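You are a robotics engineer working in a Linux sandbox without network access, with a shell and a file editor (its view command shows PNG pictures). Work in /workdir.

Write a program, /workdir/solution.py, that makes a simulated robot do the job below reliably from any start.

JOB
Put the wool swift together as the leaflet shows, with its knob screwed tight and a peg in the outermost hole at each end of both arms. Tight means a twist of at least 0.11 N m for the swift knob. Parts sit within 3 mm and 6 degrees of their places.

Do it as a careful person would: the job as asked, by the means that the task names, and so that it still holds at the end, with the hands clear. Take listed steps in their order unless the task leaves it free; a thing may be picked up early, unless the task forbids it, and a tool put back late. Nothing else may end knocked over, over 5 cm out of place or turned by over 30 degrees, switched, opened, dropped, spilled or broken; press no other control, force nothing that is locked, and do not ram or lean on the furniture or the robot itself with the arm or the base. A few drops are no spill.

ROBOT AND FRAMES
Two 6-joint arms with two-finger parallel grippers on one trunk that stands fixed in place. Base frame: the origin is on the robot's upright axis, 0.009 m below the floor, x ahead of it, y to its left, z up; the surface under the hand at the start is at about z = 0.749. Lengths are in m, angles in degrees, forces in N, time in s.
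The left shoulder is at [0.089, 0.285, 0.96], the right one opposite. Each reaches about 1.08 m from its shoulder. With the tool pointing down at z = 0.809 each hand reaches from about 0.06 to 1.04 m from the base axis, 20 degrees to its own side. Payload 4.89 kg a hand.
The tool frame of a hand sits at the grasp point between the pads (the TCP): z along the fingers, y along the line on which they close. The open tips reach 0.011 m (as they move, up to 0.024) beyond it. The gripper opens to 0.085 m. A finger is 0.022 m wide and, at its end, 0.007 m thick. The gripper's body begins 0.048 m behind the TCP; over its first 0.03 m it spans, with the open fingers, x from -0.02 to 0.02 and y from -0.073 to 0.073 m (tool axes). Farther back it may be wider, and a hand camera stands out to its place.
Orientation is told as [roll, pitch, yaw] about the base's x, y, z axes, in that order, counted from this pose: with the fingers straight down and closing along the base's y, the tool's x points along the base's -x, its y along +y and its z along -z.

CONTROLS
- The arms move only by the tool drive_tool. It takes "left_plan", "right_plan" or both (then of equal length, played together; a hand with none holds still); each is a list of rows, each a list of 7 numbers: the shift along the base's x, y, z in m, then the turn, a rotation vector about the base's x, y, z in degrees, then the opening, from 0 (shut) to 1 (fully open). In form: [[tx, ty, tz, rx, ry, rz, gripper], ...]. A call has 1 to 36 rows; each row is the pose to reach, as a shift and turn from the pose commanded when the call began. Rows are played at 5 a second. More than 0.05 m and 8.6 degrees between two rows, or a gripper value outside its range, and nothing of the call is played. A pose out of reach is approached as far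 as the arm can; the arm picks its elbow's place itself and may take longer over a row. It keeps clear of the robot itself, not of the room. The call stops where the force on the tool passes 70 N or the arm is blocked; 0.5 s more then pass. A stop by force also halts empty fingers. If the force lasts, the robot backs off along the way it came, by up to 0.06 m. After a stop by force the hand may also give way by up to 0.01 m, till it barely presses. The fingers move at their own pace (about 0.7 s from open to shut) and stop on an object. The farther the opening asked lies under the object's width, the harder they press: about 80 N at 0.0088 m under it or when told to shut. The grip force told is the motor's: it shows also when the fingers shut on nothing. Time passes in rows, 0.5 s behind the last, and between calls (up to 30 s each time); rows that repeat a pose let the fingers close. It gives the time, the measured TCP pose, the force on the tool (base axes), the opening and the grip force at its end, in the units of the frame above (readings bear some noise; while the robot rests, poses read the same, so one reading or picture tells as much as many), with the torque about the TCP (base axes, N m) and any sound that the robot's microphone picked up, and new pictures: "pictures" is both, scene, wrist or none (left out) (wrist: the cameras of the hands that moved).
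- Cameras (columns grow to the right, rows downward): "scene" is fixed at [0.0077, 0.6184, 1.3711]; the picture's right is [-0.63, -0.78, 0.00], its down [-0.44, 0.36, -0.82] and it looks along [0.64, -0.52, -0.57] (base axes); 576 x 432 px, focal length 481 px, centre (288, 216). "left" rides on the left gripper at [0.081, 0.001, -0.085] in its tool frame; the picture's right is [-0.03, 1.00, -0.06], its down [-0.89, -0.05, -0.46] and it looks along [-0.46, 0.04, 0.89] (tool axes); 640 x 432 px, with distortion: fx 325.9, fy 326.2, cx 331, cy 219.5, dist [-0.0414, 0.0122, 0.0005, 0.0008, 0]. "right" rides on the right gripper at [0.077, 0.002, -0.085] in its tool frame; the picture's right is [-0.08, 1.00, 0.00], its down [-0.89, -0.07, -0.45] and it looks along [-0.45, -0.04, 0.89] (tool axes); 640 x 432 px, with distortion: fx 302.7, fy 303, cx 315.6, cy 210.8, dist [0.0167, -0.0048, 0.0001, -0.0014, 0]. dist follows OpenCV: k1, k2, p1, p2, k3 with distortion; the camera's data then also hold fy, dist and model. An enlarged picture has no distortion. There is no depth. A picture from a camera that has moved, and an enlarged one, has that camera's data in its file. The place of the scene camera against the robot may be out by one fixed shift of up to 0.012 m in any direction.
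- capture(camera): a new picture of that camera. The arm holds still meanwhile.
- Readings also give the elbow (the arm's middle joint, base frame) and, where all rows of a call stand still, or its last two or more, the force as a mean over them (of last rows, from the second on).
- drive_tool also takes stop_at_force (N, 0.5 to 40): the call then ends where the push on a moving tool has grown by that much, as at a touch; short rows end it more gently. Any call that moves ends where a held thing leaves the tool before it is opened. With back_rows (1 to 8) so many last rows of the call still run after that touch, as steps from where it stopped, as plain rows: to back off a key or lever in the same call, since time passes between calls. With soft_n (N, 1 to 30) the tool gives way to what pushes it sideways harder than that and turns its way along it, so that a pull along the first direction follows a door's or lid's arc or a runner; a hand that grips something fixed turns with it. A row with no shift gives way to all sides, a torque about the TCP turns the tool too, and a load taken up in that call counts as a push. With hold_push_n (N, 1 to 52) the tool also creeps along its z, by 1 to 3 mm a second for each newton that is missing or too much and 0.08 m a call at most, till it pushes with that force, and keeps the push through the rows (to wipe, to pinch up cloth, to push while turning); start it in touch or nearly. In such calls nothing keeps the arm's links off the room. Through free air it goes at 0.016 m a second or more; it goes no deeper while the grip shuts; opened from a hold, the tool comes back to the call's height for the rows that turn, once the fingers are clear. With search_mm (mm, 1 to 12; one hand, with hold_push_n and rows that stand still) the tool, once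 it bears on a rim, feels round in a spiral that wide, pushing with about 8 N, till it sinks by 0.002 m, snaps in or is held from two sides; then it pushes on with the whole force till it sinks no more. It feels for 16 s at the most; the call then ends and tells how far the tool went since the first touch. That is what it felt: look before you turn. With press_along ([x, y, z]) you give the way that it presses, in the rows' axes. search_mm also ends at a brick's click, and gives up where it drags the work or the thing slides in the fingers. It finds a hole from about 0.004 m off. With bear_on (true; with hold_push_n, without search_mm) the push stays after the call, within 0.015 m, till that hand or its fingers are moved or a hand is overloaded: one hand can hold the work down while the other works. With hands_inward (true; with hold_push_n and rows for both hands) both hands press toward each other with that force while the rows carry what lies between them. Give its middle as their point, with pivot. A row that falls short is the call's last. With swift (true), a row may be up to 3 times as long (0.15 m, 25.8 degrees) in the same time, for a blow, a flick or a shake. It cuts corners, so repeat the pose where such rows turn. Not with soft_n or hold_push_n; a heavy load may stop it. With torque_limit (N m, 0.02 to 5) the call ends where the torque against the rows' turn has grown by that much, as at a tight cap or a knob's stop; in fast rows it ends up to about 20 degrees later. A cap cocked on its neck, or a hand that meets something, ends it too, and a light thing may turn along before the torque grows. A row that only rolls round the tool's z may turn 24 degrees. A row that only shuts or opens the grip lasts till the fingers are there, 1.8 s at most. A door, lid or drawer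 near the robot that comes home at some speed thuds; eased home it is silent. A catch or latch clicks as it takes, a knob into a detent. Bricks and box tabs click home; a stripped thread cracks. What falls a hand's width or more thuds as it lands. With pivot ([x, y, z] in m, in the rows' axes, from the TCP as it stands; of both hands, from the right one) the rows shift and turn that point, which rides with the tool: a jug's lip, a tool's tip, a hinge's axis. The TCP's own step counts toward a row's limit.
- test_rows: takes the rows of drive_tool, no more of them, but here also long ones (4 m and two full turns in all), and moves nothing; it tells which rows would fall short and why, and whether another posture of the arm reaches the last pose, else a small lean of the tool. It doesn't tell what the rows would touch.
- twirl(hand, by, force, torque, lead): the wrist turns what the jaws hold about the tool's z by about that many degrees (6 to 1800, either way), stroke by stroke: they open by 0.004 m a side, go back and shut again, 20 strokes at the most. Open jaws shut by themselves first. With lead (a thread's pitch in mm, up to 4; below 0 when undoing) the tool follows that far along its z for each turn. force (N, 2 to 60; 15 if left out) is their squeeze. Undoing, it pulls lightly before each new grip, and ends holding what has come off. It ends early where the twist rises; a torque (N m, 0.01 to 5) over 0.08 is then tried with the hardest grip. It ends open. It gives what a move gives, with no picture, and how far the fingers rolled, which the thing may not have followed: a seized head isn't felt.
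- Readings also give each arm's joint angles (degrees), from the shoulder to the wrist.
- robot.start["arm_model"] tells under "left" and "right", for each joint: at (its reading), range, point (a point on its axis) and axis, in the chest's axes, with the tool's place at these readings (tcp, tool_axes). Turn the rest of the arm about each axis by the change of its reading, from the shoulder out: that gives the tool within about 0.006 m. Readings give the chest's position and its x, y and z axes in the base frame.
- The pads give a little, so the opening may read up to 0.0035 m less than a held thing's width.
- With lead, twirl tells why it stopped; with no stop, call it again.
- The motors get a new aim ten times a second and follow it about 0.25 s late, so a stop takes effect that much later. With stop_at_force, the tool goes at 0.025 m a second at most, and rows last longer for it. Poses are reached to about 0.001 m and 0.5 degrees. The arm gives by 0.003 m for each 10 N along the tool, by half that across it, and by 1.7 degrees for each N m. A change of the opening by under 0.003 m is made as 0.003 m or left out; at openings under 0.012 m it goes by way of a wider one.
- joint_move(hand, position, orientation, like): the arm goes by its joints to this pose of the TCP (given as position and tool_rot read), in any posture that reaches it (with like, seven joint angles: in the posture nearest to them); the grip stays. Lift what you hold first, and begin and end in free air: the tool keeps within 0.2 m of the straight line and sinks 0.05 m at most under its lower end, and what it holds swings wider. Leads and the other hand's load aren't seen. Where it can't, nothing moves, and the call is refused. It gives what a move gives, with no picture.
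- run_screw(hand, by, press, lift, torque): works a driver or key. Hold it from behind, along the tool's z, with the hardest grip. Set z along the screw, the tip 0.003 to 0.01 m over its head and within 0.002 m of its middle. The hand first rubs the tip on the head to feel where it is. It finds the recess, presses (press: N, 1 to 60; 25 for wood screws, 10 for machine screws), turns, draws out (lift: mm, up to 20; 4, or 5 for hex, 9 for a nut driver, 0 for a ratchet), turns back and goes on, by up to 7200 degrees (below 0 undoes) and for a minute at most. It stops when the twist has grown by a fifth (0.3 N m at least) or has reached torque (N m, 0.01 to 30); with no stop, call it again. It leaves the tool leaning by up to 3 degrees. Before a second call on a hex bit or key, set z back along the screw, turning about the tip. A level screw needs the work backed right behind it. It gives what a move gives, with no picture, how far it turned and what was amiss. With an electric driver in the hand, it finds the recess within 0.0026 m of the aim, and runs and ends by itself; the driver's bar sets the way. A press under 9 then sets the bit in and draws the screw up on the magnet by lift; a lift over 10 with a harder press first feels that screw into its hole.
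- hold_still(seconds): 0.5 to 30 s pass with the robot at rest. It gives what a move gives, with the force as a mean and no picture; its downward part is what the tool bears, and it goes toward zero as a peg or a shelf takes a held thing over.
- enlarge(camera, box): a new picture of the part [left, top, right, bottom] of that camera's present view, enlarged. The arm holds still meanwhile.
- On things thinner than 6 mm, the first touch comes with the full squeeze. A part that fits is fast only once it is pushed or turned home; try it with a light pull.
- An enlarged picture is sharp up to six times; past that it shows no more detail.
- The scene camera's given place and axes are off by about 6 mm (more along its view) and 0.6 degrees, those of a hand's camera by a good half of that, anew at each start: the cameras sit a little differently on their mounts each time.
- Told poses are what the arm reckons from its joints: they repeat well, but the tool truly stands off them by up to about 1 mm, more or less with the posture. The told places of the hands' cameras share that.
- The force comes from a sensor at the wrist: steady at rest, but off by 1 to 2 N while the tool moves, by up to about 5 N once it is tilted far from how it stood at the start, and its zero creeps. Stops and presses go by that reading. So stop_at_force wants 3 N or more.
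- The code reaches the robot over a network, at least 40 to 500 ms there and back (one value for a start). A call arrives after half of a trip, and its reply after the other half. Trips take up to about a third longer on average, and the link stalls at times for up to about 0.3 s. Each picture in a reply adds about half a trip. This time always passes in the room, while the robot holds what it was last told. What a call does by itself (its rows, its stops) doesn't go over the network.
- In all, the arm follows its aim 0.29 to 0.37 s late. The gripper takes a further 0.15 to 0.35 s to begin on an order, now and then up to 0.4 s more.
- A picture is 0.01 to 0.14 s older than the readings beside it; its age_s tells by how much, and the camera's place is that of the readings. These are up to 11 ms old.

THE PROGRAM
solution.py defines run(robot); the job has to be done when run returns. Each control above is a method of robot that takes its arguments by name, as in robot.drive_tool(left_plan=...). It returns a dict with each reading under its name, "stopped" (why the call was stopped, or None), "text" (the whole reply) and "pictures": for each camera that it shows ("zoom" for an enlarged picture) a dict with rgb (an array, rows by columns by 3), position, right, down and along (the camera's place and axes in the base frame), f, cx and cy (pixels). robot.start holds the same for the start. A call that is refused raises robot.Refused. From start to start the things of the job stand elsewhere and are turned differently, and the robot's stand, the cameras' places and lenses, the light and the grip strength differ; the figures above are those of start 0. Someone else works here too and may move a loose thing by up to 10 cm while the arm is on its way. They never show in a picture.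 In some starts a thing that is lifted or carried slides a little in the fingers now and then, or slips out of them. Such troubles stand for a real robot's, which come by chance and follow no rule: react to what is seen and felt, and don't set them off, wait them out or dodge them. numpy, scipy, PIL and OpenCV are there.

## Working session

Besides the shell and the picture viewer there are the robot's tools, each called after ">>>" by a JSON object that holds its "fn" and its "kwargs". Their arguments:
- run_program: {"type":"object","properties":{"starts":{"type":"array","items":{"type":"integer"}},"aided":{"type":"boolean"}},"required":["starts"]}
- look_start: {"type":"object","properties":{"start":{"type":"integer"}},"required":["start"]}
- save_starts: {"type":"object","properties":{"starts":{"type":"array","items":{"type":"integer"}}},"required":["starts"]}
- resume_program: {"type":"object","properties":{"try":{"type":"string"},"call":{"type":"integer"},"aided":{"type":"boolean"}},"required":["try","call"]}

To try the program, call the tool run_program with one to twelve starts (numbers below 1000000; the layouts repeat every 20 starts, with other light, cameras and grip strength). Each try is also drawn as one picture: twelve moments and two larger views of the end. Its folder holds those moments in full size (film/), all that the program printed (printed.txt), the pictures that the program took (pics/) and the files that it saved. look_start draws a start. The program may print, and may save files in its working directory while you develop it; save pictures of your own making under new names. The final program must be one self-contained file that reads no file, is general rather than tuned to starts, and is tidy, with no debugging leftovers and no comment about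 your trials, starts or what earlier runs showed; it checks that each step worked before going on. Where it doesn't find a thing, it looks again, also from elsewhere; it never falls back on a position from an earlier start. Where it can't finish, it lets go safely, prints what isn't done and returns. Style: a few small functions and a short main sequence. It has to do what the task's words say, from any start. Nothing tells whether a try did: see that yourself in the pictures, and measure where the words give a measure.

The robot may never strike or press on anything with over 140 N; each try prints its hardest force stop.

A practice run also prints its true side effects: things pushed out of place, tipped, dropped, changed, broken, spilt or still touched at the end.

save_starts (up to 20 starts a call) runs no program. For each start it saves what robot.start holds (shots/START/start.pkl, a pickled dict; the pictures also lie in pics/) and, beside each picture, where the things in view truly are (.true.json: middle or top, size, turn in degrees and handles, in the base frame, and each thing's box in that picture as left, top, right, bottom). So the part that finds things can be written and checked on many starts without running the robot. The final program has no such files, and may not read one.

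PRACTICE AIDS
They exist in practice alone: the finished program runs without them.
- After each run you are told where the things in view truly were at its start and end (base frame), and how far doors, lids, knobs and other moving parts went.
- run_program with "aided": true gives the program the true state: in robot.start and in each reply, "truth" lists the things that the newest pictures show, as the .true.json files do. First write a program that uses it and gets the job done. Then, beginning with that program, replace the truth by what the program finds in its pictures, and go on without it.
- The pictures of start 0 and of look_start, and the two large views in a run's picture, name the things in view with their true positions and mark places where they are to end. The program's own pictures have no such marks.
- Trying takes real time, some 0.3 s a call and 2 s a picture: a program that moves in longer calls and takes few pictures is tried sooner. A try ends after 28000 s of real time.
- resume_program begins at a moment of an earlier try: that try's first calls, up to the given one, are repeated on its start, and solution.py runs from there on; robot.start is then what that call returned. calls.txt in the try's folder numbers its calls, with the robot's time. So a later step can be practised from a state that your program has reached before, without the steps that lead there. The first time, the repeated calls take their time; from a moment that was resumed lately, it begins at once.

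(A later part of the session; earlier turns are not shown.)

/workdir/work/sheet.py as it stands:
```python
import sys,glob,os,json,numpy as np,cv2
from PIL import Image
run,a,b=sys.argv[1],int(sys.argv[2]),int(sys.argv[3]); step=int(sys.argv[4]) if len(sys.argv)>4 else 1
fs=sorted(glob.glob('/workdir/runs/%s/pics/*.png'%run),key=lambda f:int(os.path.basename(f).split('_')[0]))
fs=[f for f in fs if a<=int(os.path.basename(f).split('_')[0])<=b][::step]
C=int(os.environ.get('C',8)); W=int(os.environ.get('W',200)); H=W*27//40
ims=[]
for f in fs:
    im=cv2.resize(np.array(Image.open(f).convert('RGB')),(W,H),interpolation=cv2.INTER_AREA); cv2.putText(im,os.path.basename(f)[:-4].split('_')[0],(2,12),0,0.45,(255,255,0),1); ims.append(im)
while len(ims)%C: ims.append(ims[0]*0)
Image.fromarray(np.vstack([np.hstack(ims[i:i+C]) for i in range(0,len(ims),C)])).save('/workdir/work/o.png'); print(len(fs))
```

```bash
cd /workdir && cmp solution.py work/solution_071.py && echo same; ls runs/073_start201 runs/073_start201/film; head -3 runs/073_start201/calls.txt; cat work/endsheet.py; python - <<'E'
import re
# where the surveys (captures) fall in start 201
c=[int(l.split()[0]) for l in open('runs/073_start201/calls.txt') if 'capture' in l]
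print([x for i,x in enumerate(c) if i==0 or x-c[i-1]>6])
E
```

```text
same
runs/073_start201:
calls.txt
film
film.png
pics
printed.txt
solution.py

runs/073_start201/film:
00_0s.png
01_58s.png
02_101s.png
03_178s.png
04_248s.png
05_393s.png
06_544s.png
07_798s.png
08_935s.png
09_1166s.png
10_1365s.png
11_1641s.png
1 2.4 s drive_tool
2 6.4 s drive_tool
3 8.4 s drive_tool
"""endsheet.py RUN : the large end views of a batch, and the last knob torque"""
import sys,glob,re,os,numpy as np,cv2
from PIL import Image
ims=[]
for d in sorted(glob.glob('/workdir/runs/%s_start*'%sys.argv[1])):
    im=np.array(Image.open(d+'/film.png').convert('RGB'))[600:]
    im=cv2.resize(im[:,50:1260],None,fx=0.62,fy=0.62,interpolation=cv2.INTER_AREA)
    cv2.putText(im,d.split('start')[1],(6,24),0,0.8,(255,255,0),2); ims.append(im)
    if os.path.exists(d+'/log.txt'):
        t=[float(x) for x in re.findall(r"Tz (\S+) \{'hold_push",open(d+'/log.txt').read())]
        print(d[-3:],'torque',max(t,default=0),end='; ')
while len(ims)%2: ims.append(ims[0]*0)
Image.fromarray(np.vstack([np.hstack(ims[i:i+2]) for i in range(0,len(ims),2)])).save('/workdir/work/o.png')
[4, 56, 321, 560]
```

```bash
cd /workdir; python work/endsheet.py '07[23]' && cp work/o.png work/ends_073.png; C=6 W=260 python work/sheet.py 073_start201 515 558 && cp work/o.png work/k201a.png; C=6 W=260 python work/sheet.py 073_start201 585 660 && cp work/o.png work/k201b.png; sed -n '535,558p' runs/073_start201/calls.txt | tr '\n' ';'
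```

```text
3
20
535 1171.1 s drive_tool;536 1172.7 s drive_tool;537 1174.4 s drive_tool;538 1176.0 s drive_tool;539 1177.6 s drive_tool;540 1179.2 s drive_tool;541 1180.8 s drive_tool;542 1182.5 s drive_tool;543 1184.1 s drive_tool;544 1186.0 s drive_tool;545 1188.0 s drive_tool;546 1189.7 s drive_tool;547 1191.7 s drive_tool;548 1191.9 s enlarge;549 1193.6 s drive_tool;550 1193.8 s enlarge;551 1198.4 s drive_tool;552 1198.6 s enlarge;553 1200.3 s drive_tool;554 1200.6 s enlarge;555 1202.8 s drive_tool;556 1204.3 s drive_tool;557 1206.4 s drive_tool;558 1209.8 s drive_tool;
```

View /workdir/work/ends_073.png

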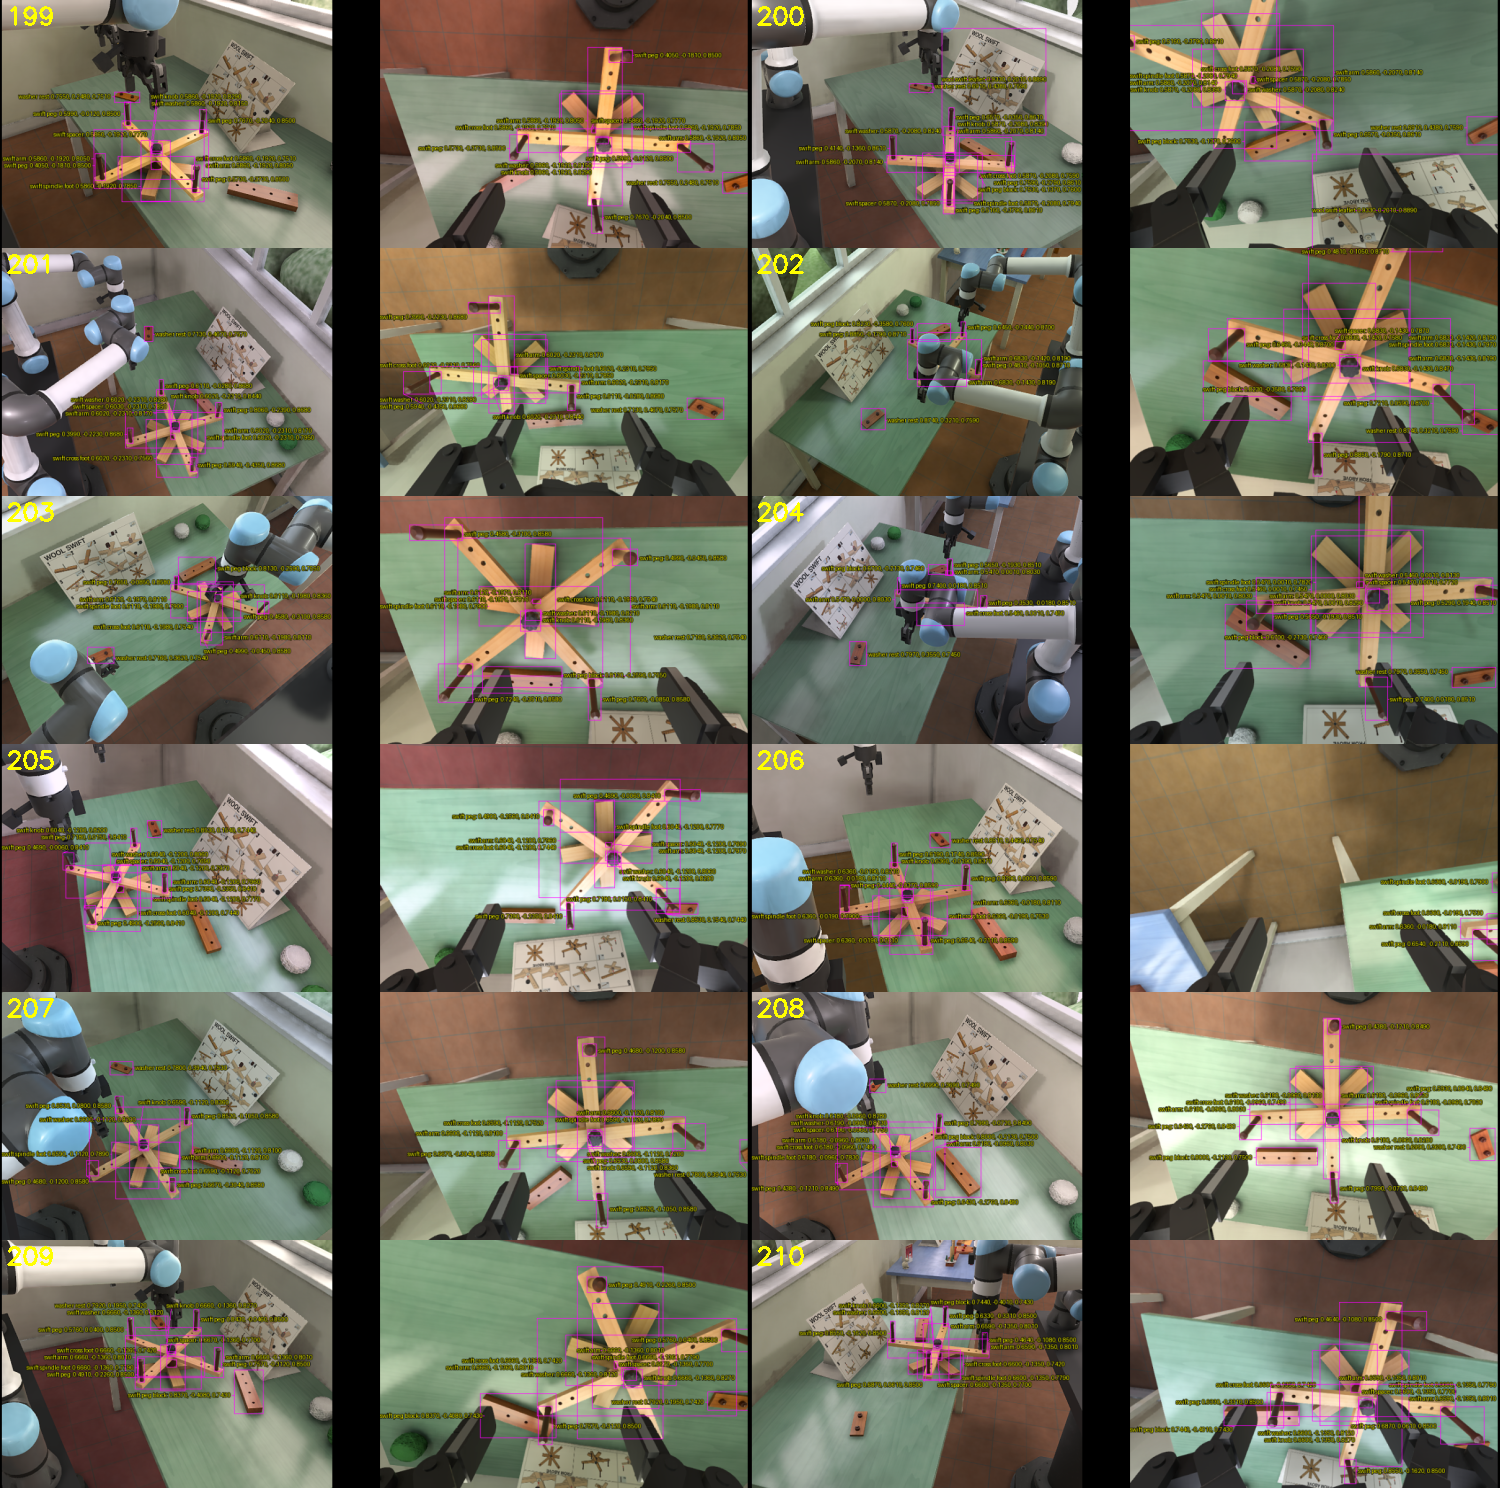

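View /workdir/work/k201a.png

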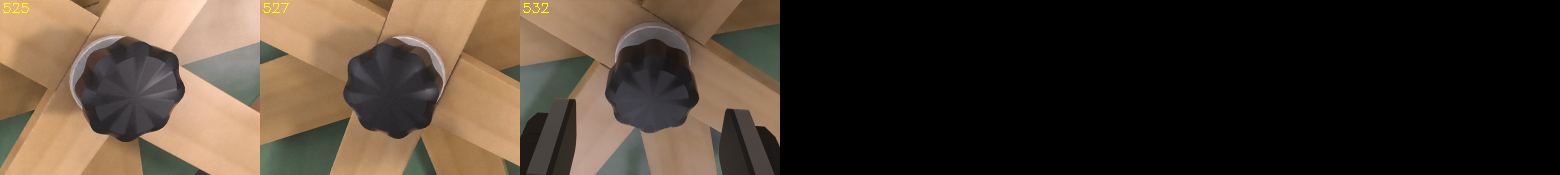

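View /workdir/work/k201b.png

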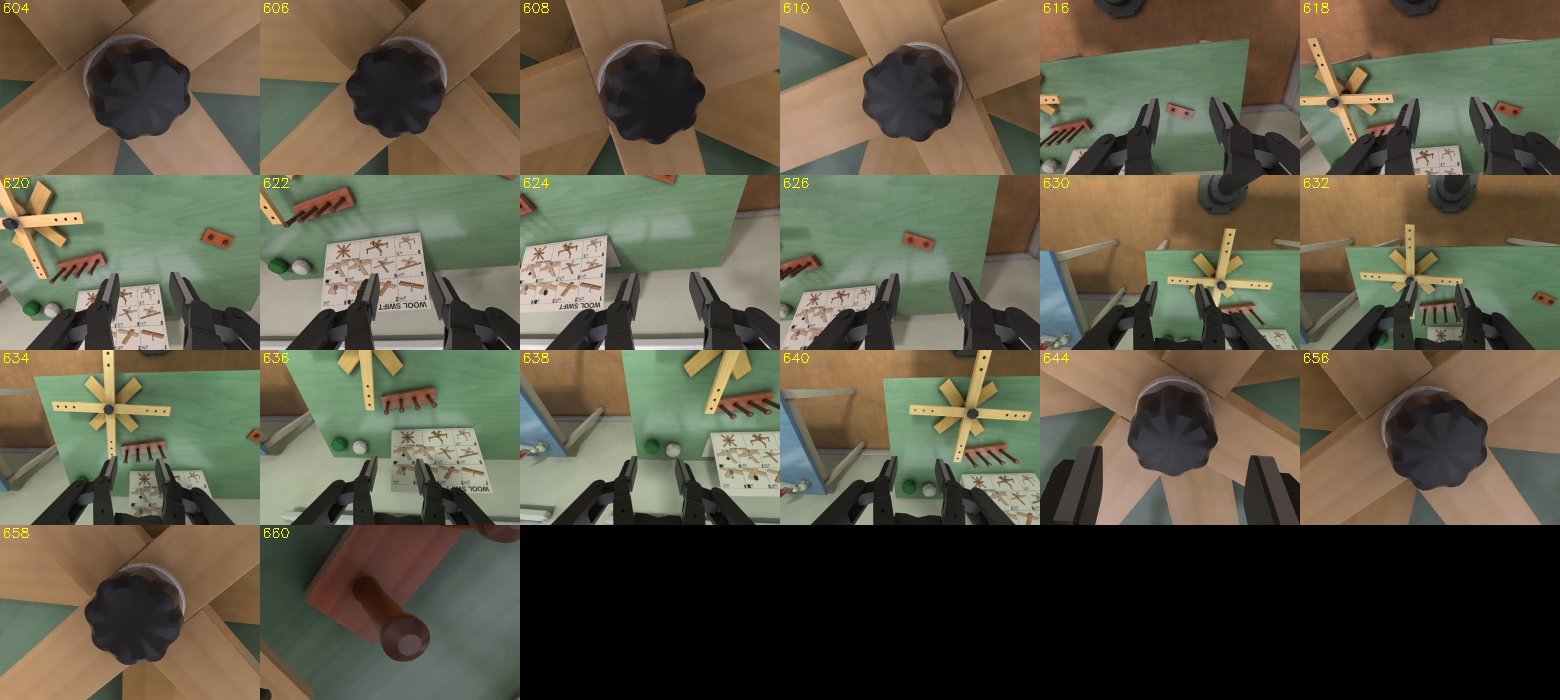

